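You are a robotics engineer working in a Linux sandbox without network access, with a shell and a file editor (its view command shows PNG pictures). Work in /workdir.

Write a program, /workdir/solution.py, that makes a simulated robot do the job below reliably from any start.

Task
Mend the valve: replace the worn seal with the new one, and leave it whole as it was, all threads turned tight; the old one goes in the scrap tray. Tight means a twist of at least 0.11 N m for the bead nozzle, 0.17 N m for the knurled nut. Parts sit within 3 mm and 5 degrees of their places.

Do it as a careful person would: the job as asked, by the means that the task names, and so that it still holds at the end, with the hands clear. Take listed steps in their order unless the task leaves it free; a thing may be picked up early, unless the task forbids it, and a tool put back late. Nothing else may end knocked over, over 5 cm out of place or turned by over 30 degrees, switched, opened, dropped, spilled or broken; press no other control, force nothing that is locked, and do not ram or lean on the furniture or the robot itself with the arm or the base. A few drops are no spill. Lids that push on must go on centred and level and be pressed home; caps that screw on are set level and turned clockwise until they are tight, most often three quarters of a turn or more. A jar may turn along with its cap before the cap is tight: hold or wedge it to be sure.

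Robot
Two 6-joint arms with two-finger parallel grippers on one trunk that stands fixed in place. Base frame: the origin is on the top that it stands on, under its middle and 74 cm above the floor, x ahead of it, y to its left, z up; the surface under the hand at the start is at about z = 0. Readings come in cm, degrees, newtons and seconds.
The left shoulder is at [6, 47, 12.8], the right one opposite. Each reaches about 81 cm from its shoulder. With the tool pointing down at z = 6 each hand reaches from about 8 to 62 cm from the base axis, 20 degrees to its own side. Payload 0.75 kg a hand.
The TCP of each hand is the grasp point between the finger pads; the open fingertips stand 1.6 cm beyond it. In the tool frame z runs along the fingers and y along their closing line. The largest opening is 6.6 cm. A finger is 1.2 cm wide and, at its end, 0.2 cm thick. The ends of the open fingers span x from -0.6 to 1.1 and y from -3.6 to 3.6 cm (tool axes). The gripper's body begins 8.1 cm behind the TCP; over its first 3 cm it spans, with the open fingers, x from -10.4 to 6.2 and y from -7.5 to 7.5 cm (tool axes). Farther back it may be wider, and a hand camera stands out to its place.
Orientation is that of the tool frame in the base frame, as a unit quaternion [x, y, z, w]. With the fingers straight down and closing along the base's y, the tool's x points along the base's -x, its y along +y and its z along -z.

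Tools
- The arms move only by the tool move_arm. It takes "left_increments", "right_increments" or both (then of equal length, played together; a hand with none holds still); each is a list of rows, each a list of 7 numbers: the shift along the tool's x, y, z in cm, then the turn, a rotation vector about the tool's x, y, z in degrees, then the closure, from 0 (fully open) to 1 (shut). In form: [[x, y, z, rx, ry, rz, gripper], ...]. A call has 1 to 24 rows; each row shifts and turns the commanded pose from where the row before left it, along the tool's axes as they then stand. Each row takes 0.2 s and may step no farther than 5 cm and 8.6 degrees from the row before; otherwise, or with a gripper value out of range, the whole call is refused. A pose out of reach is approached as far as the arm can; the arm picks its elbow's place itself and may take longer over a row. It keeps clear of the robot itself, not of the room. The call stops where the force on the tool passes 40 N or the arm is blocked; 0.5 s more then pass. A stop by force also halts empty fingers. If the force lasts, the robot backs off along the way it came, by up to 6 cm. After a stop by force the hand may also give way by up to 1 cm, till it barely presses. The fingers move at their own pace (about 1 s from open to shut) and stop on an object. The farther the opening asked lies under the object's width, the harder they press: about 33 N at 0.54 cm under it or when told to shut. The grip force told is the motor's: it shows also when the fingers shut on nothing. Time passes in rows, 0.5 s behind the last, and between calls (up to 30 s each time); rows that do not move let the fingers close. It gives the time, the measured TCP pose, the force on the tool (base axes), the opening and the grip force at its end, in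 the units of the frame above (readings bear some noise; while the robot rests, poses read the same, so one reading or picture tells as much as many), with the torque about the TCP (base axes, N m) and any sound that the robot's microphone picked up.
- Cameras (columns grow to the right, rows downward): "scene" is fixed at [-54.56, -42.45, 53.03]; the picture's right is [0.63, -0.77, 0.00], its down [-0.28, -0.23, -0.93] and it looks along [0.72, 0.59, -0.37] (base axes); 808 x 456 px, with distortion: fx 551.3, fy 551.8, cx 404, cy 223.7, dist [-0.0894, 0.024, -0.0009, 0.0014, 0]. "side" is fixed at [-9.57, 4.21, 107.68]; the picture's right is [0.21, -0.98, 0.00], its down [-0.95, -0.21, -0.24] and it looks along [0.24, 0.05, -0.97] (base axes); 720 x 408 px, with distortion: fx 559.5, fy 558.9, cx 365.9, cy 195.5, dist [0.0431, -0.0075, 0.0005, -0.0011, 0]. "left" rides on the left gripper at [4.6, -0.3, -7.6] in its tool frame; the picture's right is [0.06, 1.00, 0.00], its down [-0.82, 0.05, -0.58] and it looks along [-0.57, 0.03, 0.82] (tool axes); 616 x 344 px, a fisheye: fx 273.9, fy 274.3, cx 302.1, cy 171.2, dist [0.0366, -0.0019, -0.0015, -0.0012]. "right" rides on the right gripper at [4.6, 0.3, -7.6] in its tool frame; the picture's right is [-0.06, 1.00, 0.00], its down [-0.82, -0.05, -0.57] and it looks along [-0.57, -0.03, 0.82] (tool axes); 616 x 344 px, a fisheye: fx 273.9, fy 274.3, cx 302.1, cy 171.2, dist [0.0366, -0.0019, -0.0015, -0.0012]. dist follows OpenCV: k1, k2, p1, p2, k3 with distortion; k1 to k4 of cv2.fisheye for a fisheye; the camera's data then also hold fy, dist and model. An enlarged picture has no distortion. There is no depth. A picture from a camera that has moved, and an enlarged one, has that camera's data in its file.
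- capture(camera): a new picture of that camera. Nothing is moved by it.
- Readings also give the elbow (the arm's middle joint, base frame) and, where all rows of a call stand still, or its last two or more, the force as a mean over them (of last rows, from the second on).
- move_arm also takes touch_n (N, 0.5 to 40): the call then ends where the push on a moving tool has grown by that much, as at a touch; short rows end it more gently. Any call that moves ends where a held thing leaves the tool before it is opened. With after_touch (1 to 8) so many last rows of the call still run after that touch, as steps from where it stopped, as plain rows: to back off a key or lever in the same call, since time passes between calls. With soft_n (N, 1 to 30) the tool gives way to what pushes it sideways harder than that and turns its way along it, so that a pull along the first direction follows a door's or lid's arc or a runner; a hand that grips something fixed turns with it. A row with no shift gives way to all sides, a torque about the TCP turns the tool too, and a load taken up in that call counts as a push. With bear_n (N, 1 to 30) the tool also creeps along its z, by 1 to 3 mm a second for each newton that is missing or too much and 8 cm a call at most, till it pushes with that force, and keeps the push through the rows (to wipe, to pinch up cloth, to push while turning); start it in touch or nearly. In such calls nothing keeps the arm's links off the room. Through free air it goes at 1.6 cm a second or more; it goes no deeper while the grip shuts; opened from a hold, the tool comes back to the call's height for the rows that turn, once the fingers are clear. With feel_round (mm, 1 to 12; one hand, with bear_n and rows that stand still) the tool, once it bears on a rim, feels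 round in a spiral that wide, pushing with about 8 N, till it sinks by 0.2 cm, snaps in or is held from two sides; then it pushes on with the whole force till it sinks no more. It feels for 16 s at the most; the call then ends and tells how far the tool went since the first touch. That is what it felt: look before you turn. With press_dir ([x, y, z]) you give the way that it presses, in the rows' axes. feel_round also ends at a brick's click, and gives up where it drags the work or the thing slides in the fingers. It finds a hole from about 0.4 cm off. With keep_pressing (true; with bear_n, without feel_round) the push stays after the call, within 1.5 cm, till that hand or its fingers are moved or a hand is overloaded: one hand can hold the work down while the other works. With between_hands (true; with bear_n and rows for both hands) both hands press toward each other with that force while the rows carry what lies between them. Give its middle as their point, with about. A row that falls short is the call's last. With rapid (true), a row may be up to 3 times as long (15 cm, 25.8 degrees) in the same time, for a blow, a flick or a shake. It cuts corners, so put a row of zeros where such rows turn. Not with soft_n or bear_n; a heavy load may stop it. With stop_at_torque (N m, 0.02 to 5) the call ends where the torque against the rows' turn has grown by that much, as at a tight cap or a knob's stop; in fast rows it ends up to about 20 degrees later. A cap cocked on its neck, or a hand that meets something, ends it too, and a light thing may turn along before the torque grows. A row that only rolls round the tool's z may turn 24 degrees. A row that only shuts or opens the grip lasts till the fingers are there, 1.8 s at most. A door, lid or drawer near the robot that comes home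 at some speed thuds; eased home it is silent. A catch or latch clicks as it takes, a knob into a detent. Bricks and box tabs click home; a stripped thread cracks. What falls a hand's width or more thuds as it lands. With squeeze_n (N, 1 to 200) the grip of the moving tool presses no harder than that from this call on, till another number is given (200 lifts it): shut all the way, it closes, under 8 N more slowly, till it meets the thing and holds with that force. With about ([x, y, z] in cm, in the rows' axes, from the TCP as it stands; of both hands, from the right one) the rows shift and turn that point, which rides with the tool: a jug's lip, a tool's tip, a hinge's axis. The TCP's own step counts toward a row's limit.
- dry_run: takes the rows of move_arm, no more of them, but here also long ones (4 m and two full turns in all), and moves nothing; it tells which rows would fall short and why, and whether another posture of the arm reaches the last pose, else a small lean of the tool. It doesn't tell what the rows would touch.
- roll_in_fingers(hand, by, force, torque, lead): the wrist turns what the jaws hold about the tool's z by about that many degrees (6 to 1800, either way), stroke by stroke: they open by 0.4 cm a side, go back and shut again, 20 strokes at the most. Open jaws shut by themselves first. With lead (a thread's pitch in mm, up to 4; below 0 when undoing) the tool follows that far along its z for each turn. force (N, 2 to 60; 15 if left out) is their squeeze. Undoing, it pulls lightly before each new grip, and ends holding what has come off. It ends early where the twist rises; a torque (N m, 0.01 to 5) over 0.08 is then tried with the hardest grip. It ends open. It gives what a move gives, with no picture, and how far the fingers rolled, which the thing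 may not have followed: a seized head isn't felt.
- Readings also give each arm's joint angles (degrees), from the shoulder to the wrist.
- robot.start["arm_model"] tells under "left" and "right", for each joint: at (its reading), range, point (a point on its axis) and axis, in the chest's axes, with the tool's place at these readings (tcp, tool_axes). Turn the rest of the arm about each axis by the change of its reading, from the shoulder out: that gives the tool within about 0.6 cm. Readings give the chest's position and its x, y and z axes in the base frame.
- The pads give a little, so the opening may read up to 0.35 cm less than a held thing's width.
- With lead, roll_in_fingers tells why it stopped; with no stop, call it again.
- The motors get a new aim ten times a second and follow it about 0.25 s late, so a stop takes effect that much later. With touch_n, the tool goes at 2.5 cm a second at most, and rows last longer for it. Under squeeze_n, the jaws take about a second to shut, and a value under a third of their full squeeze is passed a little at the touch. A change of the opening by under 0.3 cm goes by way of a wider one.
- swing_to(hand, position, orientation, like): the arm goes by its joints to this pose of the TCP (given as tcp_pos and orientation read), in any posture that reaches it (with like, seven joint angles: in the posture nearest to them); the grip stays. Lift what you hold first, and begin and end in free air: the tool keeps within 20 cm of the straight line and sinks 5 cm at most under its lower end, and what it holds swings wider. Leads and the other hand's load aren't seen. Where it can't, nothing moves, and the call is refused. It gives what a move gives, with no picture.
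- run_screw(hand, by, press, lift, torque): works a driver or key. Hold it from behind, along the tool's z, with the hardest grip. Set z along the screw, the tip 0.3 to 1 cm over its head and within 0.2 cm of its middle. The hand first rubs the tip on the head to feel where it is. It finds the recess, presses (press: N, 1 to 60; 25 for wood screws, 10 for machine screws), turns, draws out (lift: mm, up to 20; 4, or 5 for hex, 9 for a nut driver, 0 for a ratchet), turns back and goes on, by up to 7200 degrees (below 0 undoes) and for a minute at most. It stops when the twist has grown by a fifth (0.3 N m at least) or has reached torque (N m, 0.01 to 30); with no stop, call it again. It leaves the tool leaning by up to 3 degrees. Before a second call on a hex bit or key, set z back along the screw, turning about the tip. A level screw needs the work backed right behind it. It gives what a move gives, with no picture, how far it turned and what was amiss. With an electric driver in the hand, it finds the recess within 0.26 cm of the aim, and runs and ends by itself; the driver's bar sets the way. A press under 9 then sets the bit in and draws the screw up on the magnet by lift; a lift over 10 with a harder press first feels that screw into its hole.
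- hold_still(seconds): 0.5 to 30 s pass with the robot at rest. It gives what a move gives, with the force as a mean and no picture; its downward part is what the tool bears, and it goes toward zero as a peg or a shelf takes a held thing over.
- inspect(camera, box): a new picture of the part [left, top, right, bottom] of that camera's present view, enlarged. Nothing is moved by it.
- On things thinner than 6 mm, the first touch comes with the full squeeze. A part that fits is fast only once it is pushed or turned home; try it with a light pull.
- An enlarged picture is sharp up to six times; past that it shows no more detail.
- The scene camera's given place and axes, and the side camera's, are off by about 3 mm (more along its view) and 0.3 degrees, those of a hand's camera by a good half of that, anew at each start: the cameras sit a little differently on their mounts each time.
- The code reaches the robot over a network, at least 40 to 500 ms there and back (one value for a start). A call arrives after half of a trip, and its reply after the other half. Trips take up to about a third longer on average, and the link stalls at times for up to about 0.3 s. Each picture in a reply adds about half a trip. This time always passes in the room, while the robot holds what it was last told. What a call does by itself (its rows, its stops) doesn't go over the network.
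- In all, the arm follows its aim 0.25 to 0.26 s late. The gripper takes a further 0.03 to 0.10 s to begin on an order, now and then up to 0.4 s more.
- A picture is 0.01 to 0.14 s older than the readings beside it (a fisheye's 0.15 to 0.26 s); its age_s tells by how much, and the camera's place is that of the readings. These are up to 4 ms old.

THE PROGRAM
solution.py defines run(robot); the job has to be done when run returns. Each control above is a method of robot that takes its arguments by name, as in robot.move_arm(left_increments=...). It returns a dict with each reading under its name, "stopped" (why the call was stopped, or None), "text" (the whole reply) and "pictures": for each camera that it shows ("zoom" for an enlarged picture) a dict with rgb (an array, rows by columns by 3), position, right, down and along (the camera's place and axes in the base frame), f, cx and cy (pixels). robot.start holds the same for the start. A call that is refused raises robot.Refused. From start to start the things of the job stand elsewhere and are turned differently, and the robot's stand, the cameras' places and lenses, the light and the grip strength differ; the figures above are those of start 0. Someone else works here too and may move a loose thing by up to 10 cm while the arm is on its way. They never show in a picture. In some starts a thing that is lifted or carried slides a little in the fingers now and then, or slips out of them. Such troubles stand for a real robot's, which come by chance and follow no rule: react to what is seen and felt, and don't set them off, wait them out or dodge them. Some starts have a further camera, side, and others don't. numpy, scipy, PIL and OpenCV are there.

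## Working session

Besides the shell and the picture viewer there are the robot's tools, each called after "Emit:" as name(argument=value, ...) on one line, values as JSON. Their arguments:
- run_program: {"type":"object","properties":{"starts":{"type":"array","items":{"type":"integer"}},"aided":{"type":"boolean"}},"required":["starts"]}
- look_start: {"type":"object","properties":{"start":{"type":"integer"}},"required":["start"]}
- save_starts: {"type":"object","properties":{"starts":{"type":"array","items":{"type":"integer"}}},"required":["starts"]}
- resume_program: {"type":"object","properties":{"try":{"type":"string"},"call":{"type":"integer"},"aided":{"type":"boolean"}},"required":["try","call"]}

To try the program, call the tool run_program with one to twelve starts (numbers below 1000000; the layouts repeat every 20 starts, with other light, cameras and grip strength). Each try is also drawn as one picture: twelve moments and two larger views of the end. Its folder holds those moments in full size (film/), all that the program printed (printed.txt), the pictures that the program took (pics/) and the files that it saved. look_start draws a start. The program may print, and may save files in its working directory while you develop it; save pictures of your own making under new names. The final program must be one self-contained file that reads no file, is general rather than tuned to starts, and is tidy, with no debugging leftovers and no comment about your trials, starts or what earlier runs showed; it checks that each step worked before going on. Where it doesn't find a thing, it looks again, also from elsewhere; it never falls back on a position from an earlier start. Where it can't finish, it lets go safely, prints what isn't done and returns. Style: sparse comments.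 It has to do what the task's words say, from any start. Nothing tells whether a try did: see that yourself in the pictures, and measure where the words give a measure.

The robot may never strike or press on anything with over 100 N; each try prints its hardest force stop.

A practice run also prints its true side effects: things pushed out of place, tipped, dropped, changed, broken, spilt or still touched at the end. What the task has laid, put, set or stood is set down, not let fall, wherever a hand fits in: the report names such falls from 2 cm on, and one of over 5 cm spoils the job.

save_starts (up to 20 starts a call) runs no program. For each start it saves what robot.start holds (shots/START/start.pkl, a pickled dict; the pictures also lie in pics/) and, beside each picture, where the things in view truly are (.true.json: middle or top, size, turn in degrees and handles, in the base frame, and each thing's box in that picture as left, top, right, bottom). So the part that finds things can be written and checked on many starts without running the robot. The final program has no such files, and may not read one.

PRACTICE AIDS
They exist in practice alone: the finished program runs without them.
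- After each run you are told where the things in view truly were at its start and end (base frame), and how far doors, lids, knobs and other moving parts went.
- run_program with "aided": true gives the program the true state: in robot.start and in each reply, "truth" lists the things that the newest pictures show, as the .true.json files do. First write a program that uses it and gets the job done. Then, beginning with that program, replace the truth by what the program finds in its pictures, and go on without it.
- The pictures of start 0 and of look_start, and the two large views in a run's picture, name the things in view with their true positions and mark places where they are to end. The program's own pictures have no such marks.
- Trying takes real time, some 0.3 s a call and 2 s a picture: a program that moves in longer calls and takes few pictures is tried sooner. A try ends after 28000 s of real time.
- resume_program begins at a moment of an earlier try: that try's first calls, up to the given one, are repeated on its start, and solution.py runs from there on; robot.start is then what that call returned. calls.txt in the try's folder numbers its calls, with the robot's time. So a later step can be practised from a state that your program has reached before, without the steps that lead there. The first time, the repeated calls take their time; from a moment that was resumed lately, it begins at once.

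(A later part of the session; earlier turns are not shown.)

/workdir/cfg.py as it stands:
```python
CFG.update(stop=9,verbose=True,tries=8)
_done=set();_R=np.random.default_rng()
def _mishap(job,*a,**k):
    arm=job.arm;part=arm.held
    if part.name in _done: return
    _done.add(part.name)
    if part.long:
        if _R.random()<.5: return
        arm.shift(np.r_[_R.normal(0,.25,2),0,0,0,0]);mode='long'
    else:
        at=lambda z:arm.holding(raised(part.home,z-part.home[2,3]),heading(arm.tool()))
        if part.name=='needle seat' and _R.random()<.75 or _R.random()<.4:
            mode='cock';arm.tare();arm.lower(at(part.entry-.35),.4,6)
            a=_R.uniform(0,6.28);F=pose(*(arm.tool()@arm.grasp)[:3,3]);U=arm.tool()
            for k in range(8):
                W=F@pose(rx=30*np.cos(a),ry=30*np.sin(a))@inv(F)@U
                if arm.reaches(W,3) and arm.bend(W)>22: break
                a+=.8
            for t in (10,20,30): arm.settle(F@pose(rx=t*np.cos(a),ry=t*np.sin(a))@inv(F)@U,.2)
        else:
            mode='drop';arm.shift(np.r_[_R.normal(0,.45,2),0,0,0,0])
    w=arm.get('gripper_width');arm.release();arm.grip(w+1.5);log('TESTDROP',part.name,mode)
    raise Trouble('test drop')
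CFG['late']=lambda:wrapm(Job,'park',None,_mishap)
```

```bash
cd /workdir && cat src/d_bench.py
```

```text
# ---------------------------------------------------------------- the bench

FLOORS = 0, .4, .97, 7, 10.2, 12  # heights on which a loose part can come to rest
LEANING = 12  # a part tipped by more than this from its rests leans on something


class Thing:
    """width, grip: the fingers' gap on it and the TCP's height over its foot.
    home: its pose in the valve. entry: the height at which it meets the valve on the way there.
    rests: the angles by which it may lie tipped."""

    def __init__(self, name, shape, tint=None, width=0., grip=0., home=None, entry=0., rests=()):
        self.name, self.shape, self.tint, self.width, self.grip = name, shape, tint, width, grip
        self.home, self.entry, self.rests = home, entry, (0, *rests)
        self.pose, self.last = home, None
        self.long = shape.radius > 3
        self.opening = width + 1.3

    def middle(self, T):
        return apply(T, [0, 0, min(self.shape.middle[2], 1.6)])

    def on_valve(self):
        if self.pose is None or self.home is None:
            return False
        return self.pose[2, 3] > 5 and np.hypot(*offset(self.pose, self.home)[:2]) < 1.2 \
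            and tilt(self.pose) < (25 if self.long else LEANING)

    def seated(self):
        if not self.on_valve():
            return False
        miss = offset(self.pose, self.home)
        return abs(miss[:3]).max() < .3 and tilt(self.pose) < 3 and (abs(miss[5]) < 4 or not self.long)

    def leans(self, T):
        return not self.long and min(abs(tilt(T) - rest) for rest in self.rests) > LEANING

    def attitudes(self, T, tips=None):
        """Every way in which it may lie in the place of T."""
        return [lying(self.shape, *self.middle(T)[:2], lowest(self.shape, T), heading(T) + turn, tip)
                for tip in tips or self.rests for turn in (range(0, 360, 30) if tip % 180 else [0])]

    def lose(self):
        if self.pose is not None:
            self.last, self.pose = self.pose, None


class Bench:
    """Where things are, and how the arms look at them and move among them."""

    def __init__(self, robot):
        self.robot, self.arm = robot, None
        self.arms = [Arm(robot, 'right'), Arm(robot, 'left')]
        self.nuts = [Thing('knurled nut', NUT, 'black', 2.4, 2.1, pose(0, y, 12), 13.25, (56, 92, 180))
                     for y in (-STUD, STUD)]
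        self.plate = Thing('nozzle plate', PLATE, 'blue', 3.97, 2.3, pose(z=10.2), 13.25)
        self.seat = Thing('needle seat', SEAT, 'brass', 1.95, 3.1, pose(z=9), 11, (90, 180))
        self.housing = Thing('valve housing', HOUSING, 'steel', 3.96, 2.4, pose(z=7), 13.25)
        self.worn = Thing('worn seal', SEAL, 'brown', 1.93, 2.65, pose(z=7), 11, (103, 180))
        self.seal = Thing('new seal', SEAL, 'green', 1.93, 2.65, pose(z=7), 11, (103, 180))
        self.seal.pose = None
        self.tray, self.leaflet = Thing('scrap tray', TRAY, 'red'), Thing('leaflet', LEAFLET)
        self.things = [*self.nuts, self.plate, self.seat, self.housing, self.worn, self.seal, self.tray, self.leaflet]
        self.fixtures = [(STAND, pose())]

    def placed(self, *but):
        return self.fixtures + [(t.shape, t.pose) for t in self.things if t.pose is not None and t not in but]

    def valve(self):
        return [(STAND, pose())] + [(t.shape, t.pose) for t in self.things if t.on_valve()]

    def other(self, arm):
        return self.arms[1 - self.arms.index(arm)]

    # -- seeing

    def fixed_views(self, frame):
        views = []
        for name in ('side', 'scene'):
            if name in self.robot.start['pictures']:
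                picture = self.robot.capture(camera=name)['pictures'][name]
                views.append(View(picture, inv(frame) @ camera_pose(picture)))
                views[-1].sample_table(apply(inv(frame), BENCH))
        return views

    def find_valve(self):
        views = self.fixed_views(pose())
        x, y, yaw = best_place(views, valve_score, grid(range(8, 50), range(-30, 31), spread(30, 15)), (1, 1, 10))[0]
        T, fits = pose(x, y, rz=yaw), []
        things = [(shape, T @ U) for shape, U in self.valve()]
        for view in views:
            M = view.seek(things, T, grid(spread(4, .25), spread(4, .25), [0], [0], [0], spread(12, 3)))[0]
            fits.append(view.fit(things, T, [3, 3, .3, .3, .3, 10], M, widths=(2, 1.5, 1, 1)))
        M, quality = max(fits, key=lambda fit: fit[1])
        if quality < .55:
            return False
        frame = pose(*(M @ T)[:2, 3], rz=heading(M @ T))
        for arm in self.arms:
            arm.frame = arm.first_frame = frame
        self.fixtures[1:] = [(POLE, inv(frame))] + [(FOOT, pose(*arm.shoulder())) for arm in self.arms]
        return True

    def find_leaflet(self, view):
        places = grid(range(2, 40, 2), range(-40, 41, 2), spread(45, 5))
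        (x, y, yaw), score = best_place([view, *self.fixed_views(self.arm.frame)], leaflet_score, places, (2, 2, 5))
        if score > .6:
            self.leaflet.pose = pose(x, y, rz=yaw)

    def sight(self, view, doubt=0):
        """Correct the view and the arm by the valve's edges. doubt: degrees that the camera may be off."""
        things, M = self.valve(), np.eye(4)
        if doubt:
            turns = grid([0], [0], spread(1, 1), spread(doubt, .5), spread(doubt, .5), spread(.6 * doubt, 2))
            M = view.seek(things, view.camera, turns)[0]
        M, quality = view.fit(things, pose(z=11), np.repeat([.3, 1], 3) * (1 + doubt), M,
                              widths=(6, 4, 3, 2, 1.5, 1, 1))
        if quality > .55:
            view.correct(M)
            self.arm.learn(view)
        return quality > .55

    def grounded(self, thing, T):
        """T, at rest on whatever lies under it."""
        others, (x, y, z) = self.placed(thing), thing.middle(T)
        floor = max(f for f in FLOORS if f == 0 or f < z and within([x, y, f - .1], others))
        return raised(T, floor - lowest(thing.shape, T))

    def match(self, view, thing, T, reach):
        """The pose near T that suits the picture (anywhere over T if that is the thing's home), and how well."""
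        others, across = self.placed(thing), spread(reach, max(.1, reach / 15))
        if T is thing.home:
            heights, tips = np.arange(0, thing.entry - T[2, 3] + .3, .1), spread(15 * thing.long, 1.5)
            nudges, play = grid([0], [0], heights, tips, [0], [0]), [.12, .12, 1, 3, 1, 1 if thing.long else .1]
        elif thing.leans(T):
            T = view.seek([(thing.shape, T)], pose(), grid(across, across, [0], [0], [0], [0]), others)[0] @ T
            nudges = grid(spread(.1, .1), spread(.1, .1), spread(.4, .4), spread(15, 5), spread(15, 5), [0])
            play = [reach, reach, 1, 15, 15, 15]
        else:
            T, tipped = self.grounded(thing, T), 25 < tilt(T) < 155
            turns = spread(10, 10) if tipped else spread(6 * reach * thing.long, 1.5)
            nudges = grid(across, across, [0], [0], [0], turns)
            play = [reach, reach, .4, .05, .05, 5 * reach if thing.long or tipped else .05]
        things, pivot = [(thing.shape, T)], T if T is thing.home else pose(*thing.middle(T))
        M, quality = view.fit(things, pivot, play, view.seek(things, pivot, nudges, others)[0], others)
        return M @ T, quality

    def plausible(self, view, thing, T):
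        """Whether a thing could lie loose at T, and be seen there."""
        others = self.placed(thing)
        if thing.leans(T):
            return -.5 < clearance([(thing.shape, T)], others) < .5
        return abs(T[2, 3] - self.grounded(thing, T)[2, 3]) < 1.3 and (
            thing.long or view.open_to(thing.middle(T)[None] + (0, 0, .5), others)[0]
            and clearance([(thing.shape, raised(T, .5))], others) > -.5)

    def matches(self, view, thing, poses, reach):
        """Score, quality and pose of each good match near these poses."""
        others = self.placed(thing)
        for start in poses:
            T, quality = self.match(view, thing, start, reach)
            if quality > (.62 if thing.leans(T) else .52) and view.share(thing.tint, thing.shape, T, others) > .3 \
                    and (start is thing.home or self.plausible(view, thing, T)):
                yield (quality - .45) * np.sqrt(len(view.outline([(thing.shape, T)], others))) \
                    + 5 * view.overlap(thing.shape, T, others), quality, T

    def spot(self, view, thing, poses, reach=1.):
        """Look for a thing near any of these poses, else leaning on something there, and note where it is."""
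        best = lambda matches: max(matches, key=lambda match: match[0], default=(0, 0, None))
        score, quality, found = best(self.matches(view, thing, poses, reach))
        place = raised(thing.home, thing.entry - 1 - thing.home[2, 3]) if poses[0] is thing.home else poses[0]
        if quality < .68 and not thing.long and clearance([(thing.shape, place)], self.placed(thing)) < 2:
            leaning = self.matches(view, thing, thing.attitudes(place, (25, 70, 125, 155)), reach)
            found = best([(score + 1, quality, found), *(m for m in leaning if thing.leans(m[2]))])[2]
        thing.lose()
        if found is not None and thing is self.seat and (len(poses) > 1 or tilt(found) > 25):
            found = self.right_way_round(view, found)
        thing.pose = found
        return found is not None

    def right_way_round(self, view, T):
        """The seat's pose T, or T end for end: only at its foot has the bore a lead-in."""
        ends = T, T @ pose(z=2 * SEAT.middle[2], rx=180)
        expected = min(ends, key=lambda U: angle(U[:3, 2], self.seat.last[:3, 2]))
        foot_near, foot_far = sorted(ends, key=lambda U: apply(inv(U), view.camera[:3, 3])[2])
        eye = apply(inv(foot_near), view.camera[:3, 3])
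        if -eye[2] * view.f / (eye @ eye) < 16:
            return expected
        bore, mouth, face = view.ring_shades(foot_near, (.27, .36, .48))
        contrast = lambda ring: np.linalg.norm(ring - face, axis=1).mean()
        return foot_near if contrast(mouth) > (.4 if expected is foot_near else .53) * contrast(bore) else foot_far

    def hints(self, view, thing):
        """Poses at which the thing would stand in a patch of its colour, the likeliest first."""
        others, hints = self.placed(thing), []
        rise, yaw_before = 1.4 * thing.middle(pose())[2], 0 if thing.last is None else heading(thing.last)
        for patch, floor in itertools.product(view.patches(thing.tint, others), FLOORS):
            uv = np.argwhere(patch)[:, ::-1]
            P = view.onto(uv[::len(uv) // 200 + 1], floor + rise)
            (x, y), _, yaw = cv2.minAreaRect(P[:, :2].astype(np.float32))
            if (abs(apply(self.arm.frame, [x, y, 0])[:2] - (30, 0)) > (35, 58)).any() \
                    or within([x, y, floor + .1], others) or floor and not within([x, y, floor - .1], others):
                continue
            for turn in (yaw, yaw + 90) if thing.long else (yaw_before,):
                T = pose(x, y, floor, rz=yaw_before + wrap(2 * (turn - yaw_before)) / 2)
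                area = view.mask([(thing.shape, T)])
                hints.append(((area & patch).sum() / (area | patch).sum(), T))
        return [T for overlap, T in sorted(hints, key=lambda hint: -hint[0]) if overlap > .15]

    def measure(self, view):
        """Find how the held part sits in the fingers."""
        arm, others = self.arm, self.valve()
        things, view.screens = view.screens[1:], view.screens[:1]
        pivot = view.tool @ pose(.3, 0, .8)
        play = [1, .15, 1, .7, 10, .7 if arm.held.long else .1]
        slides = grid(spread(1.2, .1), [0], spread(1.5, .1), [0], spread(20, 4), [0])
        kept, slid = (view.fit(things, pivot, play, start, others)
                      for start in (np.eye(4), view.seek(things, pivot, slides, others)[0]))
        M, quality = slid if slid[1] > kept[1] + .07 else kept
        if quality > .45:
            arm.grasp = inv(view.tool) @ M @ things[0][1]
        view.screens = arm.hand(view.tool)
        return quality > .45

    # -- moving

    def room(self, arm, T, width=None):
        return clearance(arm.hand(T, width) + [(WRIST, T)], self.placed())

    def way(self, start, goal):
        """Legs of poses across from over the start to over the goal, as low and straight as there is room."""
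        arm = self.arm
        needed = min(1.5, self.room(arm, start) - .1, self.room(arm, arm.eased(goal)) - .1)
        middle, (low, high) = (start[:2, 3] + goal[:2, 3]) / 2, sorted((start[2, 3], goal[2, 3]))
        for via in sorted(grid(spread(12, 6), spread(12, 6)), key=np.linalg.norm):
            for z in np.arange(low, max(high, 26) + 1.5, 1.5):
                A, B = (raised(T, max(z - T[2, 3], 0)) for T in (start, goal))
                stops = [A, pose(*middle + via, z) @ pose(*-B[:3, 3]) @ B, B] if via.any() else [A, B]
                legs = [arm.between(a, b) for a, b in zip(stops, stops[1:])]
                if all(self.room(arm, T) > needed for leg in legs for T in leg[::-1]) \
                        and all(arm.reaches(T) for leg in legs for T in leg[::-3]):
                    return A, legs, B
        raise Trouble(f'the {arm.side} arm has no free way')

    def travel(self, goal, within=.3):
        """Go up as far as needed, across, and down to the goal."""
        arm, start = self.arm, self.arm.tool()
        A, legs, B = self.way(start, goal)
        if A[2, 3] > start[2, 3]:
            arm.follow(arm.between(start, raised(A, .6)))
            arm.settle(raised(A, .3), .4)
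        for leg in legs:
            arm.follow(leg)
        if B[2, 3] > goal[2, 3]:
            arm.settle(B, .4)
            arm.follow(arm.between(B, goal))
        arm.settle(goal, within)

    def rest(self, arm):
        self.arm = arm
        self.travel(inv(arm.frame) @ down(28, -44 * np.sign(arm.yaw), 30, 0), 1.)

    def use(self, arm):
        """Make this the working arm, with the other out of its way."""
        if arm is not self.arm:
            self.rest(self.other(arm))
            self.arm = arm
        if len(arm.sightings) < 4:
            self.calibrate()

    def look_at(self, target, height, turn=0, box=NEAR):
        """A view of the target from this height over it, or from higher and farther back if need be."""
        arm, yaw = self.arm, self.arm.yaw + turn * np.sign(self.arm.yaw)
        away, places = arm.shoulder() - target[:2], []
        swerve = wrap(np.degrees(np.arctan2(*-away[::-1])) - yaw)
        for rise, back in grid(range(0, 16, 5), spread(28, 2)):
            x, y = target[:2] + back * away / np.linalg.norm(away)
            T = down(x, y, target[2] + height + rise, yaw + np.clip(swerve, -4 * abs(back), 4 * abs(back)))
            T = T @ pose(.3 * (height + rise) - 1)
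            blind = not within(target, self.placed()) and hidden(target, apply(T, [4.6, 0, -7.6]), self.placed())
            places.append((rise + abs(back) + 20 * blind, T))
        for _, T in sorted(places, key=lambda place: place[0]):
            if arm.reaches(T, 8) and self.room(arm, T) > 3:
                self.travel(T, 1.)
                return arm.look(box)
        return None

    def calibrate(self):
        arm = self.arm
        arm.grip(OPEN)
        for height, turn in ((19, -90), (14, -40), (13, 45), (12, 0), (16, 0), (16, -60), (15, 20)):
            view = self.look_at(np.array([0, 0, 10.]), height, turn)
            if view and self.sight(view, 4 if arm.sightings else 10) and self.leaflet.pose is None:
                self.find_leaflet(arm.look(WIDE))
            if len(arm.sightings) >= 4:
                return
        raise Trouble(f'the {arm.side} hand does not see the valve')

    def whereabouts(self, thing):
        """Where to look for a thing, and with the hand turned how far."""
        last = [] if thing.last is None else [np.r_[thing.last[:2, 3], 1]]
        yield from itertools.product(last, [0])
        for view in self.fixed_views(self.arm.frame):
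            yield from ((thing.middle(T), 0) for T in self.hints(view, thing)[:2])
        yield from itertools.product(last, (-90, 90))
        for x, y in ((18, -25), (35, -25), (15, 0), (42, 0), (35, 25), (18, 25)):
            yield apply(inv(self.arm.frame), [x, y, 1]), 0

    def face(self, target):
        """Change to the other arm, if the working one is empty and cannot well get over the target."""
        above = down(*target[:2], 12, 0)
        if not self.arm.held and self.arm.bend(above) < 32:
            self.use(max(self.arms, key=lambda arm: arm.bend(above)))

    def search(self, thing):
        """Find a loose thing, wherever and however it lies."""
        for target, turn in self.whereabouts(thing):
            self.face(target)
            wide = self.look_at(target, 15, turn, WIDE)
            for T in self.hints(wide, thing)[:3] if wide else ():
                self.face(T[:3, 3])
                close = self.look_at(thing.middle(T), 10, turn, WIDE if thing is self.tray else NEAR)
                if close and self.spot(close, thing, thing.attitudes(T), 1.5):
                    return
        raise Trouble(f'the {thing.name} is nowhere to be seen')
```

```bash
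cd /workdir && cat src/e_job.py
```

```text
# ---------------------------------------------------------------- the job

SWING, LEAN = 96, 40
ROOMS = 1.2, .6, .3, .1
NUT_TORQUE, NOZZLE_TORQUE = .17, .11


class Job(Bench):

    # -- where and how to hold

    def arm_for(self, part):
        """The arm that works on this part of the valve."""
        return max(self.arms, key=lambda arm: arm.bend(down(*part.home[:2, 3], 18, 0)) + 5 * (arm is self.arms[0]))

    def grips(self, arm, part, T, slant=0, turn=135):
        """Tool poses that close across a part lying at T, those along its axis first."""
        waist, found = part.grip - 1.1 if tilt(T) < 25 else min(part.grip - 1.1, 1.5), []
        spins = (arm.yaw, -arm.yaw) if part.long else spread(180, 15)[:-1] + (arm.yaw - heading(T)) * (tilt(T) < 25)
        for lean, spin in grid(spread(slant, 10), spins):
            grip = T @ pose(z=waist, rz=spin) @ pose(ry=180 - lean) @ pose(-.25, 0, -1.1)
            swerve = abs(wrap(heading(grip) - arm.yaw))
            if tilt(grip) > 176 - LEAN and abs(grip[2, 1]) < .3 and (swerve <= turn or part.long):
                sunk = lowest(part.shape, T) + .3 - lowest(fingers(part.opening), grip)
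                found.append((10 * abs(lean) + swerve + 600 * abs(grip[2, 1]), raised(grip, max(sunk, 0))))
        return [grip for _, grip in sorted(found, key=lambda one: one[0])]

    def grip_for(self, arm, part, T, rooms=ROOMS, slant=0, turn=135):
        """The best of the grips that the arm reaches with this much room round the hand."""
        others = self.placed(part)
        for room, grip in itertools.product(rooms, self.grips(arm, part, T, slant, turn)):
            if arm.reaches(grip, 9) and arm.reaches(arm.eased(raised(grip, 7))) and all(
                    clearance([(fingers(part.opening), U), (WRIST, U)], others) > room
                    for U in (grip, raised(grip, 3), arm.eased(raised(grip, 7)))):
                return grip
        return None

    def parking(self, takers):
        """A free pose on the table for the held part, as upright as the hand can lean, in reach of the takers."""
        arm, part, slant = self.arm, self.arm.held, self.arm.slant()
        rest = min(rest for rest in part.rests if abs(slant) - rest < LEAN + (15 if rest else 27))
        tip = np.clip(np.sign(slant) * rest, slant - LEAN, slant + LEAN)
        users = {arm, *takers}
        toward = sum(a.shoulder() for a in users)
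        shared = lambda p: len(users) == 1 and self.other(arm).bend(down(*p, 3, 0)) > 10
        places = sorted(grid(spread(30, 1.5), spread(33, 1.5)),
                        key=lambda p: np.linalg.norm(p - 8 * toward / np.linalg.norm(toward)) + 12 * shared(p))
        for (gap, room, bend), (x, y) in itertools.product(((3.7, 1.8, 34), (2.5, 1.2, 28), (1.7, .7, 27)), places):
            if apply(arm.frame, [x, y, 0])[0] < 7 or min(a.bend(down(x, y, 3, 0)) for a in users) < bend \
                    or clearance([(part.shape, pose(x, y))], self.placed()) < gap + 3 * (abs(slant) > 25):
                continue
            for yaw in [0] if part.long else arm.yaw + spread(45, 15):
                T, after = (lying(part.shape, x, y, 0, yaw, angle) for angle in (tip, np.sign(slant) * rest))
                tools = arm.holding(T), arm.eased(arm.holding(raised(T, 5)))
                regrips = (self.grip_for(a, part, after, [room], max(rest - 25, 0), 50) for a in takers)
                if all(arm.reaches(U, spare) and self.room(arm, U, part.opening) > room
                       for U, spare in zip(tools, (7, 0))) and all(grip is not None for grip in regrips):
                    return T
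        raise Trouble(f'there is no room for the {part.name}')

    def tray_place(self):
        arm, places = self.arm, apply(self.tray.pose, grid(spread(2.5, .5), spread(4, .5), [.4]))
        cramped = np.maximum(20 - np.linalg.norm(places[:, :2] - arm.shoulder(), axis=1), 0)
        for place in places[np.argsort(np.linalg.norm(places - places[0], axis=1) + 2 * cramped)]:
            grip = self.grip_for(arm, self.worn, pose(*place), [.7])
            if grip is not None and arm.reaches(grip @ pose(.5)):
                return pose(*place, rz=heading(grip))
        raise Trouble('the scrap tray is out of reach')

    # -- taking and setting down

    def shut_on(self, part):
        arm, T = self.arm, part.pose
        arm.grip()
        part.lose()
        excess = arm.get('gripper_width') - part.width
        if not -.35 < excess < (.35 if tilt(T) < 25 else .8):
            raise Trouble(f'the fingers missed the {part.name}')
        grasp = inv(arm.tool()) @ T
        grasp = grasp @ pose(rz=0 if part.long else heading(inv(grasp)))
        arm.held, arm.grasp = part, pose(y=-part.middle(grasp)[1]) @ grasp

    def back_off(self, by):
        self.arm.lift(raised(self.arm.tool(), by), 2.)

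    def let_go(self, T):
        """Open, rise, and see where the part has come to rest: at T, unless it was held aslant."""
        arm = self.arm
        aslant, part = abs(arm.slant()) > 25, arm.release()
        arm.grip(max(part.opening, arm.get('gripper_width') + 1))
        self.back_off(5)
        if aslant or not self.spot(arm.look(), part, [T]):
            self.locate(part)

    def locate(self, part):
        """Find a part whose place is not known: in the valve if it was last there, else anywhere."""
        if part.pose is None and part.last is not None and part.home is not None \
                and np.hypot(*offset(part.last, part.home)[:2]) < 3:
            self.use(self.arm_for(part))
            self.travel(down(*part.home[:2, 3], 19, self.arm.yaw))
            self.spot(self.arm.look(), part, [part.home])
        if part.pose is None:
            self.search(part)

    def take(self, part, slant=0):
        """Take a loose part with the working arm."""
        arm, grip = self.arm, self.grip_for(self.arm, part, part.pose, ROOMS, slant)
        if grip is None:
            raise Trouble(f'the {arm.side} hand cannot get at the {part.name}')
        arm.grip(part.opening + .5 * (tilt(part.pose) > 25))
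        self.travel(raised(grip, 7))
        for height, step in ((3, 1.5), (0, .7)):
            before = part.pose
            if not self.spot(arm.look(), part, [before] + part.attitudes(before) * (height > 0)) \
                    or angle(part.pose[:3, 2], before[:3, 2]) > 20:
                raise Trouble(f'the {part.name} does not lie as it did')
            grips = self.grips(arm, part, part.pose, slant + 10 * part.leans(part.pose), 180)
            grip = min(grips, key=lambda U: abs(offset(U, grip)[3:]).sum(), default=grip)
            arm.settle(raised(grip, arm.tool()[2, 3] - grip[2, 3]))
            arm.tare()
            if not arm.lower(raised(grip, height), step, 15 if height else 9):
                if arm.tool()[2, 3] > grip[2, 3] + .8:
                    part.lose()
                    raise Trouble(f'the fingers met something over the {part.name}')
                arm.shift(np.array([0, 0, .4, 0, 0, 0]))
        self.shut_on(part)
        self.back_off(3.5)

    def put(self, T):
        """Set the held part down on the table or in the tray."""
        arm = self.arm
        self.travel(arm.holding(raised(T, 4)))
        self.measure(arm.look())
        arm.tare()
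        if not arm.lower(arm.holding(raised(T, .9)), 1., 15):
            self.fixtures.append((arm.held.shape, T))
            raise Trouble(f'something lies under the {arm.held.name}')
        arm.lower(arm.holding(raised(T, -.7)), .25, 4)
        here = arm.tool() @ arm.grasp
        self.let_go(pose(*here[:2, 3], T[2, 3], rz=heading(here)))

    def park(self, *takers):
        self.put(self.parking(takers or [self.arm]))

    def move(self, part, arm):
        """Have whichever hand gets at a loose part park it for this arm."""
        for room, slant, taker in itertools.product(ROOMS, [0] if part.long else [0, 180], (arm, self.other(arm))):
            if self.grip_for(taker, part, part.pose, [room], slant) is not None:
                self.use(taker)
                self.take(part, slant)
                self.park(arm)
                return
        part.lose()
        raise Trouble(f'no hand can get at the {part.name}')

    def bring(self, part, arm):
        """Move and right a loose part till this arm can take it straight from above."""
        for _ in range(5):
            self.locate(part)
            if part.on_valve() or self.grip_for(arm, part, part.pose, ROOMS[:2]) is not None:
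                return
            self.move(part, arm)
        raise Trouble(f'the {part.name} does not stand up')

    def pick(self, part, arm):
        self.bring(part, arm)
        self.use(arm)
        (self.pull_off if part.on_valve() else self.take)(part)

    # -- work in the valve

    def reach_into_valve(self, part, grip):
        """Lower the open fingers round a part of the valve."""
        arm = self.arm
        arm.grip(part.opening)
        self.travel(raised(grip, max((18.6 if part.shape is NUT else 17.3) - grip[2, 3], 3)), .15)
        if not self.sight(arm.look()):
            part.lose()
            raise Trouble('the valve cannot be made out')
        arm.settle(raised(grip, arm.tool()[2, 3] - grip[2, 3]))
        arm.tare()
        if not (arm.lower(raised(grip, 1)) and arm.lower(grip, .5)) and arm.tool()[2, 3] > grip[2, 3] + .3:
            part.lose()
            raise Trouble(f'the fingers met something over the {part.name}')

    def pull_off(self, part):
        """Draw a part up out of the valve."""
        T = part.pose if part.long else pose(*part.pose[:3, 3])
        self.reach_into_valve(part, self.grips(self.arm, part, T)[0])
        self.shut_on(part)
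        self.withdraw()

    def withdraw(self):
        arm, part = self.arm, self.arm.held
        clear = raised(part.home, max(part.entry, 12) + 1.8 - part.home[2, 3])
        for attempt in range(5):
            if arm.lift(arm.holding(clear, heading(arm.tool()))):
                return
            arm.shift(np.array([0, 0, -.3, 0, 0, 0]))
            arm.wiggle(.35 + .05 * attempt, 3 * part.long)
            self.measure(arm.look())
        raise Trouble(f'the {part.name} sticks in the valve')

    def push_home(self, T):
        """Lower the held part into the valve, wiggling it where it catches."""
        arm, part = self.arm, self.arm.held
        at = lambda z: arm.holding(raised(T, z - T[2, 3]), arm.yaw)
        foot = lambda: (arm.tool() @ arm.grasp)[2, 3]
        self.travel(at(max(part.entry + 3, 15)), .15)
        for _ in range(4):
            view = arm.look()
            if not self.measure(view):
                raise Trouble(f'the {part.name} sits badly in the fingers')
            if not part.long:
                self.sight(view)
            arm.settle(at(foot()), .12)
            arm.tare()
            if arm.lower(at(part.entry + .4), .5):
                caught = []
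                while len(caught) < 4 or caught[-4] - caught[-1] > .5:
                    arm.lower(at(T[2, 3] - .5), .3, 3.5, .16 if part.long else np.inf, .12)
                    askew = caught and abs(arm.slant()) > 8
                    if foot() < T[2, 3] + .25 or askew and foot() < min(T[2, 3] + 1.5, part.entry - .5):
                        return
                    caught.append(foot())
                    arm.wiggle(.3 + .1 * min(len(caught), 3), 3 * part.long, np.inf if part.long else 3)
                    self.measure(arm.look())
            self.withdraw()
            arm.lift(at(part.entry + 2.5))
        raise Trouble(f'the {part.name} does not go in')

    # -- threads

    def unscrew(self, nut):
        arm = self.arm
        start = down(*nut.home[:2, 3], 14.5, arm.yaw - SWING / 2)
        self.reach_into_valve(nut, start)
        for strokes in (26 if nut.seated() else 2, 3, 3, 4, 6, 10):
            for stroke in range(strokes):
                if stroke % 6 == 0:
                    arm.settle(start, .12)
                undo = arm.rolling(-SWING, 0, 1) + [[0] * 6 + [1]]
                arm.send(undo + arm.rolling(SWING, nut.opening, 1), squeeze_n=200)
            arm.settle(raised(start, .15), .12)
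            nut.pose = raised(nut.home, .6)
            self.shut_on(nut)
            if arm.lift(raised(start, 2.2), .5, 10):
                return
            arm.lower(start, .5, 25)
            nut.pose = arm.release().last
            arm.grip(nut.opening)
        raise Trouble(f'the {nut.name} does not come off')

    def screw_down(self, nut):
        """Run a nut that sits on its stud down with a light grip, and tighten it where it gets stiff."""
        arm, twists = self.arm, []
        start = down(*nut.home[:2, 3], 14.3, arm.yaw + SWING / 2)
        self.reach_into_valve(nut, start)
        for _ in range(45):
            if len(twists) % 6 == 0:
                arm.settle(start, .12)
            arm.send(arm.rolling(SWING, 0, 2), squeeze_n=15)
            twists.append(arm.twist())
            pushed_aside = np.hypot(*offset(arm.tool(), start)[:2]) > .4
            if abs(arm.get('gripper_width') - nut.width) > .35 and not pushed_aside:
                nut.lose()
                raise Trouble(f'the {nut.name} is not on its stud')
            arm.send(arm.rolling(-SWING, nut.opening, 1))
            if pushed_aside or twists[-1] > min(np.median(twists), .06) + .075:
                if self.tighten(nut, start, SWING, NUT_TORQUE):
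                    return
                arm.send(arm.rolling(-SWING, nut.opening))
                twists = []
        raise Trouble(f'the {nut.name} does not get tight')

    def tighten(self, part, start, swing, torque):
        """Twist clockwise in small steps; True where the wrist tells, twice over, well more than this torque."""
        arm, idle, twists, turn = self.arm, [], [0], 0
        arm.settle(start, .1)
        for _ in range(4):
            arm.send(arm.rolling(2, part.opening))
            idle.append(arm.twist())
        arm.grip()
        if abs(arm.get('gripper_width') - part.width) > .35:
            raise Trouble(f'the fingers missed the {part.name}')
        while turn < swing - 8 and min(twists[-2:]) < torque + .07:
            step = min(np.clip(10 * (torque + .11 - twists[-1]), .7, 3), swing - 8 - turn)
            arm.send(arm.rolling(step, 0))
            twists.append(arm.twist() - np.mean(idle[1:]))
            turn += step
        arm.grip(part.opening)
        borne = np.median(twists[-3:])
        print(f'The {part.name} bears a twist of {borne:.2f} N m.')
        return borne > torque + .05

    # -- steps; each may be begun again from wherever a mishap left it

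    def survey(self):
        if self.arm is None and not self.find_valve():
            raise Trouble('the valve is nowhere to be seen')
        self.use(self.arm_for(self.seal))

    def take_stock(self):
        self.locate(self.seal)
        self.locate(self.tray)

    def lay_out(self, *parts):
        for part in parts:
            self.bring(part, self.arm_for(part))

    def take_off(self, part):
        self.locate(part)
        if part.on_valve():
            self.use(self.arm_for(part))
            (self.unscrew if part in self.nuts else self.pull_off)(part)
            self.park(*self.arms * (part is self.worn))
        elif part.pose[2, 3] > 5:
            self.move(part, self.arm_for(part))
        if part.pose[2, 3] > 5:
            raise Trouble(f'the {part.name} is still on the valve')

    def put_on(self, part):
        self.locate(part)
        if not part.seated():
            self.pick(part, self.arm_for(part))
            bore = np.clip(1.3 * self.housing.pose[:2, 3], -.12, .12) if part is self.seat else (0, 0)
            self.push_home(pose(*bore) @ part.home)
            self.let_go(part.home)
        if not part.seated():
            raise Trouble(f'the {part.name} is not seated')

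    def screw_on(self, nut):
        self.locate(nut)
        if not nut.on_valve():
            self.pick(nut, self.arm_for(nut))
            self.push_home(raised(nut.home, .6))
            self.let_go(nut.home)
        if not nut.on_valve():
            raise Trouble(f'the {nut.name} is not on its stud')
        self.use(self.arm_for(nut))
        self.screw_down(nut)
        self.back_off(5)
        if not (self.spot(self.arm.look(), nut, [nut.home]) and nut.seated()):
            raise Trouble(f'the {nut.name} is not down on the plate')

    def tighten_nozzle(self):
        self.use(self.arm_for(self.plate))
        nozzle, grip = Thing('bead nozzle', PLATE, width=2.1), down(*self.plate.pose[:2, 3], 14, self.arm.yaw + 15)
        self.reach_into_valve(nozzle, grip)
        for _ in range(12):
            if self.tighten(nozzle, grip, 45, NOZZLE_TORQUE):
                self.back_off(5)
                return
            self.arm.send(self.arm.rolling(-45, nozzle.opening))
        raise Trouble('the bead nozzle does not get tight')

    def scrap(self):
        self.locate(self.tray)
        self.locate(self.worn)
        if not self.in_tray():
            self.pick(self.worn, max(self.arms, key=lambda arm: arm.bend(down(*self.tray.pose[:2, 3], 6, 0))))
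            view = self.look_at(self.tray.middle(self.tray.pose), 9, 0, WIDE)
            if not (view and self.spot(view, self.tray, [self.tray.pose])):
                self.tray.lose()
                self.search(self.tray)
            self.put(self.tray_place())
        if not self.in_tray():
            raise Trouble('the worn seal is not in the scrap tray')

    def in_tray(self):
        return (abs(apply(inv(self.tray.pose), self.worn.middle(self.worn.pose))) < (4.2, 5.7, 2.4)).all()

    def steps(self):
        off = *self.nuts, self.plate, self.seat, self.housing, self.worn
        on = self.seal, self.housing, self.seat, self.plate
        return [('find the valve', self.survey), ('find the new seal and the tray', self.take_stock),
                *[(f'take off the {part.name}', functools.partial(self.take_off, part)) for part in off],
                ('lay out the parts', functools.partial(self.lay_out, *on, *self.nuts)),
                *[(f'fit the {part.name}', functools.partial(self.put_on, part)) for part in on],
                *[(f'screw on the {nut.name}', functools.partial(self.screw_on, nut)) for nut in self.nuts[::-1]],
                ('tighten the bead nozzle', self.tighten_nozzle), ('scrap the worn seal', self.scrap)]

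    def recover(self):
        """Empty the working hand safely and lift it clear."""
        arm, part = self.arm, self.arm.held
        if part:
            here = arm.tool() @ arm.grasp
            if np.hypot(*offset(here, part.home)[:2]) > 1 or here[2, 3] > part.entry:
                self.back_off(2)
                self.park()
                return
            arm.tare()
            arm.lower(arm.holding(part.home, heading(arm.tool())), .3, 8, play=.12)
            arm.release()
        arm.grip(np.clip(arm.get('gripper_width') + 1.3, 3.2, OPEN))
        self.back_off(np.clip(20 - arm.tool()[2, 3], 0, 6))

    def attempt(self, step, tries=8):
        for _ in range(tries):
            try:
                step()
                return True
            except (Trouble, self.robot.Refused) as trouble:
                print(f'Trouble: {trouble}.')
            if self.arm and step != self.recover:
                self.attempt(self.recover, 3)
        return False


def run(robot):
    job = Job(robot)
    steps = job.steps()
    while steps and job.attempt(steps[0][1]):
        del steps[0]
    if job.arm:
        job.attempt(functools.partial(job.rest, job.arm), 2)
    print('Not done: ' + ', '.join(name for name, _ in steps) + '.' if steps else 'The valve is mended.')
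```

```bash
cd /workdir && cat dev.py devlib.py lg.sh tl.py t36.py; ls runs | tail -30
```

```text
# ================================================================ development only
import os, pickle, time, traceback, glob
np.set_printoptions(suppress=True, linewidth=250, precision=2)
exec(open('/workdir/devlib.py').read())
CFG=dict(stop=99,verbose=True);exec(open('/workdir/cfg.py').read())
class Spy:
    def __init__(s,robot): s.robot=robot;s.start=robot.start;s.Refused=robot.Refused;s.n=0;s.clock=robot.start['clock'];s.truth={};s.last=robot.start
    def __getattr__(s,name):
        def f(**k):
            r=getattr(s.robot,name)(**k);s.n+=1;s.clock=r.get('clock',s.clock)
            if 'truth' in r: s.truth=r['truth']
            s.last=r
            if name=='inspect' or name=='capture': s.pic=list(r['pictures'].values())[0]
            if r.get('stopped'): log('STOP',r['stopped'][:150])
            for l in r['text'].split('\n'):
                if any(w in l for w in('thud','crack','click','sound','heard','short')): log('TEXT',l[:200])
            return r
        return f
SPY=JOB=None;NP=[0]
LOG=open('log.txt','w')
def log(*a): print('%4d %6.1f'%(SPY.n,SPY.clock),*a,flush=True,file=LOG)
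_print=print
def print(*a,**k):
    if not k: log('!!!!',*a);_print(SPY.n,*a)
    else: _print(*a,**k)
def brief(T): return 'p%s t%s y%.1f'%(T[:3,3],np.degrees(T[:2,2]*np.sign(T[2,2])).round(1),heading(T))
def truth_of(name):
    name={'new seal':'seal'}.get(name,name);V=JOB.V
    return [((np.array(t['centre'])-V).round(2).tolist(),t['yaw']+90,t['tilt']) for t in SPY.truth if t['name']==name and 'centre' in t] if V is not None else []
def overlay(view,things,tag,others=()):
    im=(255*(view.rgb/255.)**.8).astype(np.uint8)
    if things:
        for u,w in view.project(view.outline(things,others)[:,:3]).round().astype(int): im[max(w-1,0):w+1,max(u-1,0):u+1]=(255,255,0)
    cv2.putText(im,'%d %s'%(SPY.n,tag),(5,20),0,.6,(255,0,0),2)
    cv2.imwrite('o%04d_%s.jpg'%(SPY.n,tag.split()[0]),im[...,::-1],[1,88])
def wrapm(cls,name,after=None,before=None):
    f=getattr(cls,name)
    def g(self,*a,**k):
        st=before(self,*a,**k) if before else None
        r=f(self,*a,**k)
        if after: after(self,r,st,*a,**k)
        return r
    setattr(cls,name,g)
def _vi(self,r,st,picture,*a,**k): self.rgb=picture['rgb'];self.meta={k:v for k,v in picture.items() if k!='rgb'};self.q=[]
wrapm(View,'__init__',_vi)
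wrapm(View,'fit',lambda s,r,st,*a,**k:s.q.append(round(float(r[1]),2)))
wrapm(View,'share',lambda s,r,st,*a,**k:s.q.append('sh%.2f'%r))
def _look(arm,view,st,*a,**k):
    pickle.dump(dict(jpg=cv2.imencode('.jpg',view.rgb,[1,97])[1],meta=view.meta,camera=view.camera,tool=view.tool,joints=view.joints,side=arm.side,width=arm.get('gripper_width'),held=arm.held and arm.held.name,grasp=arm.grasp,table=view.table,truth=SPY.truth,V=JOB.V,poses=[t.pose for t in JOB.things],frame=arm.frame),open('v%04d.pkl'%SPY.n,'wb'))
wrapm(Arm,'look',_look)
def _sight(s,r,cam,view,*a,**k):
    log('sight',s.arm.side,r,view.q,'corr',vector(pose(z=-11)@cam@inv(view.camera)@pose(z=11)),'left',vector(pose(z=-11)@inv(s.arm.frame)@s.arm.place(view.joints+s.arm.learnt[:6])@s.arm.lens@pose(*s.arm.learnt[6:12])@inv(view.camera)@pose(z=11)));overlay(view,s.valve(),'sight');view.q=[]
wrapm(Bench,'sight',_sight,lambda s,view,*a,**k:view.camera)
def _spot(s,r,st,view,thing,T,*a,**k):
    T=T[0];log('spot',thing.name,r,view.q if len(view.q)<3 else max(q for q in view.q if not isinstance(q,str)),brief(thing.pose)+' tilt %.0f'%tilt(thing.pose) if r else '','exp',T[:3,3],'TRUE',truth_of(thing.name));overlay(view,[(thing.shape,thing.pose if r else T)],'spot %s %s'%(thing.name,r),s.placed(thing));view.q=[]
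wrapm(Bench,'spot',_spot)
wrapm(Bench,'right_way_round',lambda s,r,st,view,T:log('  way round: flipped',r is not T))
def _meas(s,r,g0,view,*a,**k):
    a=s.arm;T=view.tool@a.grasp;P=pose(.3,0,.8)
    log('measure',a.held.name,r,view.q,'slid',vector(inv(P)@a.grasp@inv(g0)@P),'g',a.grasp[:3,3],'slant %.1f'%a.slant(),brief(T),'TRUE',truth_of(a.held.name));v=view.screens;view.screens=v[:1];overlay(view,v[1:],'measure %s'%r);view.screens=v;view.q=[]
wrapm(Bench,'measure',_meas,lambda s,*a,**k:s.arm.grasp)
def _hints(s,r,st,view,thing): log('hints',thing.name,[T[:3,3] for T in r[:4]]);overlay(view,[(thing.shape,T) for T in r[:4]],'hints '+thing.name)
wrapm(Bench,'hints',_hints)
wrapm(Bench,'find_leaflet',lambda s,r,st,view:(log('leaflet',s.leaflet.pose is not None and (s.leaflet.pose@pose(9.65))[:2,3],s.leaflet.pose is not None and heading(s.leaflet.pose),truth_of('leaflet')),overlay(view,[(LEAFLET,s.leaflet.pose)] if s.leaflet.pose is not None else [],'leaflet')))
wrapm(Bench,'calibrate',lambda s,r,st:log('calib',s.arm.side,s.arm.learnt,s.arm.frame[:2,3],apply(s.arm.lens,s.arm.tips)[:,2]-1.6))
wrapm(Bench,'travel',lambda s,r,st,goal,*a:log('travel',s.arm.side,brief(goal),'miss',offset(s.arm.tool(),s.arm.eased(goal)),'calls',SPY.n-st),lambda s,*a:SPY.n)
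def state(a):
    T=a.tool();return brief(T@a.grasp if a.held else T),'load',a.load(),'F',a.get('force'),'Mz',a.twist(),'w',a.get('gripper_width'),a.get('grip_force')
if CFG['verbose']: wrapm(Arm,'advance',lambda s,r,st,*a:log('   adv',*state(s)))
for n in('lower','lift','wiggle','grip'): wrapm(Arm,n,lambda s,r,st,*a,n=n,**k:log(' ',n,r,*state(s)))
def _send(s,r,st,rows,**k):
    if len(rows) and abs(np.array(rows)[:,:5]).max()==0 and abs(np.array(rows)[:,5]).max()>0: log('   roll',brief(s.tool()),'Mz',s.twist(),'F',s.get('force'),'w',s.get('gripper_width'),s.get('grip_force'))
wrapm(Arm,'send',_send)
for n in('take','move','recover','screw_down','put','pull_off','withdraw','push_home','unscrew','screw_on','tighten','search','rest'):
    wrapm(Job,n,None,lambda s,*a,n=n,**k:log('>>',n,*[getattr(x,'name',getattr(x,'side','')) for x in a]))
def dump(job):
    ix=lambda t:job.things.index(t)
    enc=lambda v:('T',ix(v)) if isinstance(v,Thing) else ('A',job.arms.index(v)) if isinstance(v,Arm) else ('V',v)
    return dict(arm=enc(job.arm),V=job.V,fix=[T for _,T in job.fixtures],things=[{k:enc(v) for k,v in vars(t).items() if k in('pose','last')} for t in job.things],
        arms=[{k:enc(v) for k,v in vars(a).items() if k not in('robot','reply')} for a in job.arms])
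def load(job,d):
    dec=lambda e:job.things[e[1]] if e[0]=='T' else job.arms[e[1]] if e[0]=='A' else e[1]
    job.arm=dec(d['arm']);job.V=d['V'];job.fixtures=list(zip((STAND,POLE,FOOT,FOOT),d['fix']))
    for o,s in zip(job.things+job.arms,d['things']+d['arms']):
        for k,v in s.items(): setattr(o,k,dec(v))
def run(robot):
    global SPY,JOB
    first=0;ck=None;t0=time.time()
    if 'arm_model' not in robot.start or robot.start['clock']>1:
        ck=pickle.load(open(CFG['resume'],'rb'));robot.start.setdefault('arm_model',ck['model']);robot.start['pictures']={c:None for c in ck['cams']}
    if CFG.get('noside',lambda s:False)(robot.start): robot.start['pictures'].pop('side',None)
    SPY=Spy(robot);JOB=job=Job(SPY);job.V=None
    for t in robot.start.get('truth',[]):
        if t['name']=='nozzle plate': job.V=np.array([*t['centre'][:2],0])
    if ck: load(job,ck['job']);first=ck['step'];SPY.n=ck['n']
    log('begin',time.strftime('%X'),job.V,list(robot.start['pictures']))
    try:
        for i,(name,step) in enumerate(job.steps()):
            if i>=first and CFG.get('hook'): CFG['hook'](job,i)
            if i<first: continue
            pickle.dump(dict(job=dump(job),step=i,n=SPY.n,model=robot.start['arm_model'],cams=list(robot.start['pictures'])),open('ck%02d_call%d.pkl'%(i,SPY.n),'wb'))
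            if i>=CFG['stop']: break
            log('==== step',i,name,'real %.0f cpu %.0f'%(time.time()-t0,time.process_time()))
            if not job.attempt(step,CFG.get('tries',4)): raise Trouble('gave up: '+name)
        else: job.attempt(functools.partial(job.rest,job.arm),2)
        log('DONE',time.strftime('%X'));print('done, real %.0f'%(time.time()-t0))
    except Exception as e:
        print('step',i,repr(e),'real %.0f'%(time.time()-t0));traceback.print_exc(file=LOG);log('FAILED',time.strftime('%X'))
RNG=np.random.default_rng()
def _drop(phase):
    def f(job,*a,**k):
        arm=job.arm;key=(arm.held.name,phase);D=CFG.get('drops',[])
        if key in D:
            D.remove(key)
            if phase=='off' and not arm.held.long: arm.shift(np.r_[RNG.normal(0,CFG.get('spread',1.2),2),0,0,0,0])
            if phase=='on' and not arm.held.long:
                arm.through([arm.aim@pose(ry=RNG.choice([-1,1])*RNG.uniform(22,35))])
            w=arm.get('gripper_width');part=arm.release();arm.grip(w+1.5);log('TESTDROP',key)
            raise Trouble('test drop')
    return f
wrapm(Job,'park',None,_drop('off'));wrapm(Job,'push_home',None,_drop('on'))
CFG.get('late',lambda:0)()
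#!/bin/sh
# lg.sh run from to [all]
if [ "$4" = all ]; then P='^$'; else P='   roll\|   adv'; fi
grep -v "$P" runs/$1/log.txt | awk -v a=$2 -v b=$3 '$1+0>=a && $1+0<=b' | sed 's/  */ /g; s/\[ /[/g; s/ \]/]/g; s/ left \[.*//' | cut -c1-${W:-200}
import sys,pickle,time
exec(open('src/a_geo.py').read()+open('src/b_vis.py').read())
np.set_printoptions(suppress=True,linewidth=220,precision=2)
def views(run):
    L=pickle.load(open(f'runs/{run}/log.pkl','rb'));off,mount,X,seen=pickle.load(open(f'runs/{run}/cal.pkl','rb'));X=X@mount
    out=[]
    for r,p,C,tr in L:
        tool=C@inv(X);v=View(p,C,[(fingers(r['right_gripper_width']),tool)]);v.tool=tool;v.r=r;v.rgb=p['rgb'];v.truth=tr
        v.table=np.array([-.15,.175,4.85]);v.sample_table(grid(range(-30,30,2),range(-30,30,2),[0]),v.table);out.append(v)
    return out
def draw(v,things,others=(),im=None,k=1,col=(255,255,0)):
    if im is None: im=cv2.resize((255*(v.rgb/255.)**.7).astype(np.uint8),None,fx=k,fy=k,interpolation=cv2.INTER_CUBIC)
    E=v.outline(things,others)
    for u,w in ((v.project(E[:,:3])+.5)*k-.5).round().astype(int): im[max(w-1,0):w+1,max(u-1,0):u+1]=col
    return im
def sheet(ims,cols,f='v/a.png'):
    ims=list(ims)
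    while len(ims)%cols: ims.append(0*ims[0])
    cv2.imwrite(f,np.vstack([np.hstack(ims[i:i+cols]) for i in range(0,len(ims),cols)])[...,::-1])
exec(open('src/c_arm.py').read()+open('src/d_bench.py').read()+open('src/e_job.py').read())
import glob
NAMES=['knurled nut','knurled nut','nozzle plate','needle seat','valve housing','worn seal','new seal','scrap tray','leaflet']
SHAPES=[NUT,NUT,PLATE,SEAT,HOUSING,SEAL,SEAL,TRAY,LEAFLET]
def loadv(f):
    d=pickle.load(open(f,'rb'));p=dict(d['meta'],rgb=cv2.imdecode(d['jpg'],1))
    v=View(p,d['camera'],[(fingers(round(d['width'],1)),d['tool'])]);v.tool=d['tool'];v.table=d['table'];v.rgb=p['rgb'];v.d=d;v.name=f
    return v
from tl import *
import json
ck=pickle.load(open('runs/035_start31/ck05_call228.pkl','rb'))
st=pickle.load(open('shots/11/start.pkl','rb'));st['arm_model']=ck['model']
class R:
    start=st;Refused=KeyError
    def hold_still(s,**k): return s.reply
    def inspect(s,**k): return dict(pictures=dict(zoom=s.pic))
r=R();job=Job(r)
d=ck['job'];dec=lambda e:job.things[e[1]] if e[0]=='T' else job.arms[e[1]] if e[0]=='A' else e[1]
job.fixtures=list(zip((STAND,POLE,FOOT,FOOT),d['fix']))
for o,s in zip(job.things+job.arms,d['things']+d['arms']):
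    for k,v in s.items(): setattr(o,k,dec(v))
ims=[]
for n,a,w in ((295,0,3.2),(305,1,3.7),(311,1,3.75),(317,1,3.75),(323,0,3.75),(336,0,5),(356,0,5)):
    p=json.load(open(f'runs/034_start31/pics/{n}_zoom.json'));p['rgb']=cv2.imread(f'runs/034_start31/pics/{n}_zoom.png')[...,::-1]
    arm=job.arm=job.arms[a];r.pic=p;r.reply=dict(st);r.reply[arm.side+'_gripper_width']=w
    v=arm.look();v.rgb=p['rgb'];s=job.seat;s.pose=None;s.last=s.home
    out=[]
    for poses,reach in (([s.home],1.),(s.attitudes(pose(-.6,0,10.2)),1.5)):
        t=time.time();s.last=s.home;s.pose=None;ok=job.spot(v,s,poses,reach)
        print(n,ok,ok and (s.middle(s.pose),s.pose[:3,2],round(tilt(s.pose)),job.match(v,s,s.pose,.3)[1].round(2)),'%.1fs'%(time.time()-t))
    ims.append(cv2.resize(draw(v,[(SEAT,s.pose)],job.placed(s)) if ok else v.rgb.copy(),(400,400)))
sheet(ims,4)
031_start16
031_start18
031_start3
031_start4
031_start5
031_start7
031_start8
031_start9
032_start4
033_start10
034_start20
034_start21
034_start22
034_start26
034_start30
034_start31
034_start32
034_start34
034_start37
034_start39
035_start31
036_start31
038_start0
038_start1
038_start10
038_start12
038_start2
038_start4
038_start6
038_start7
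```

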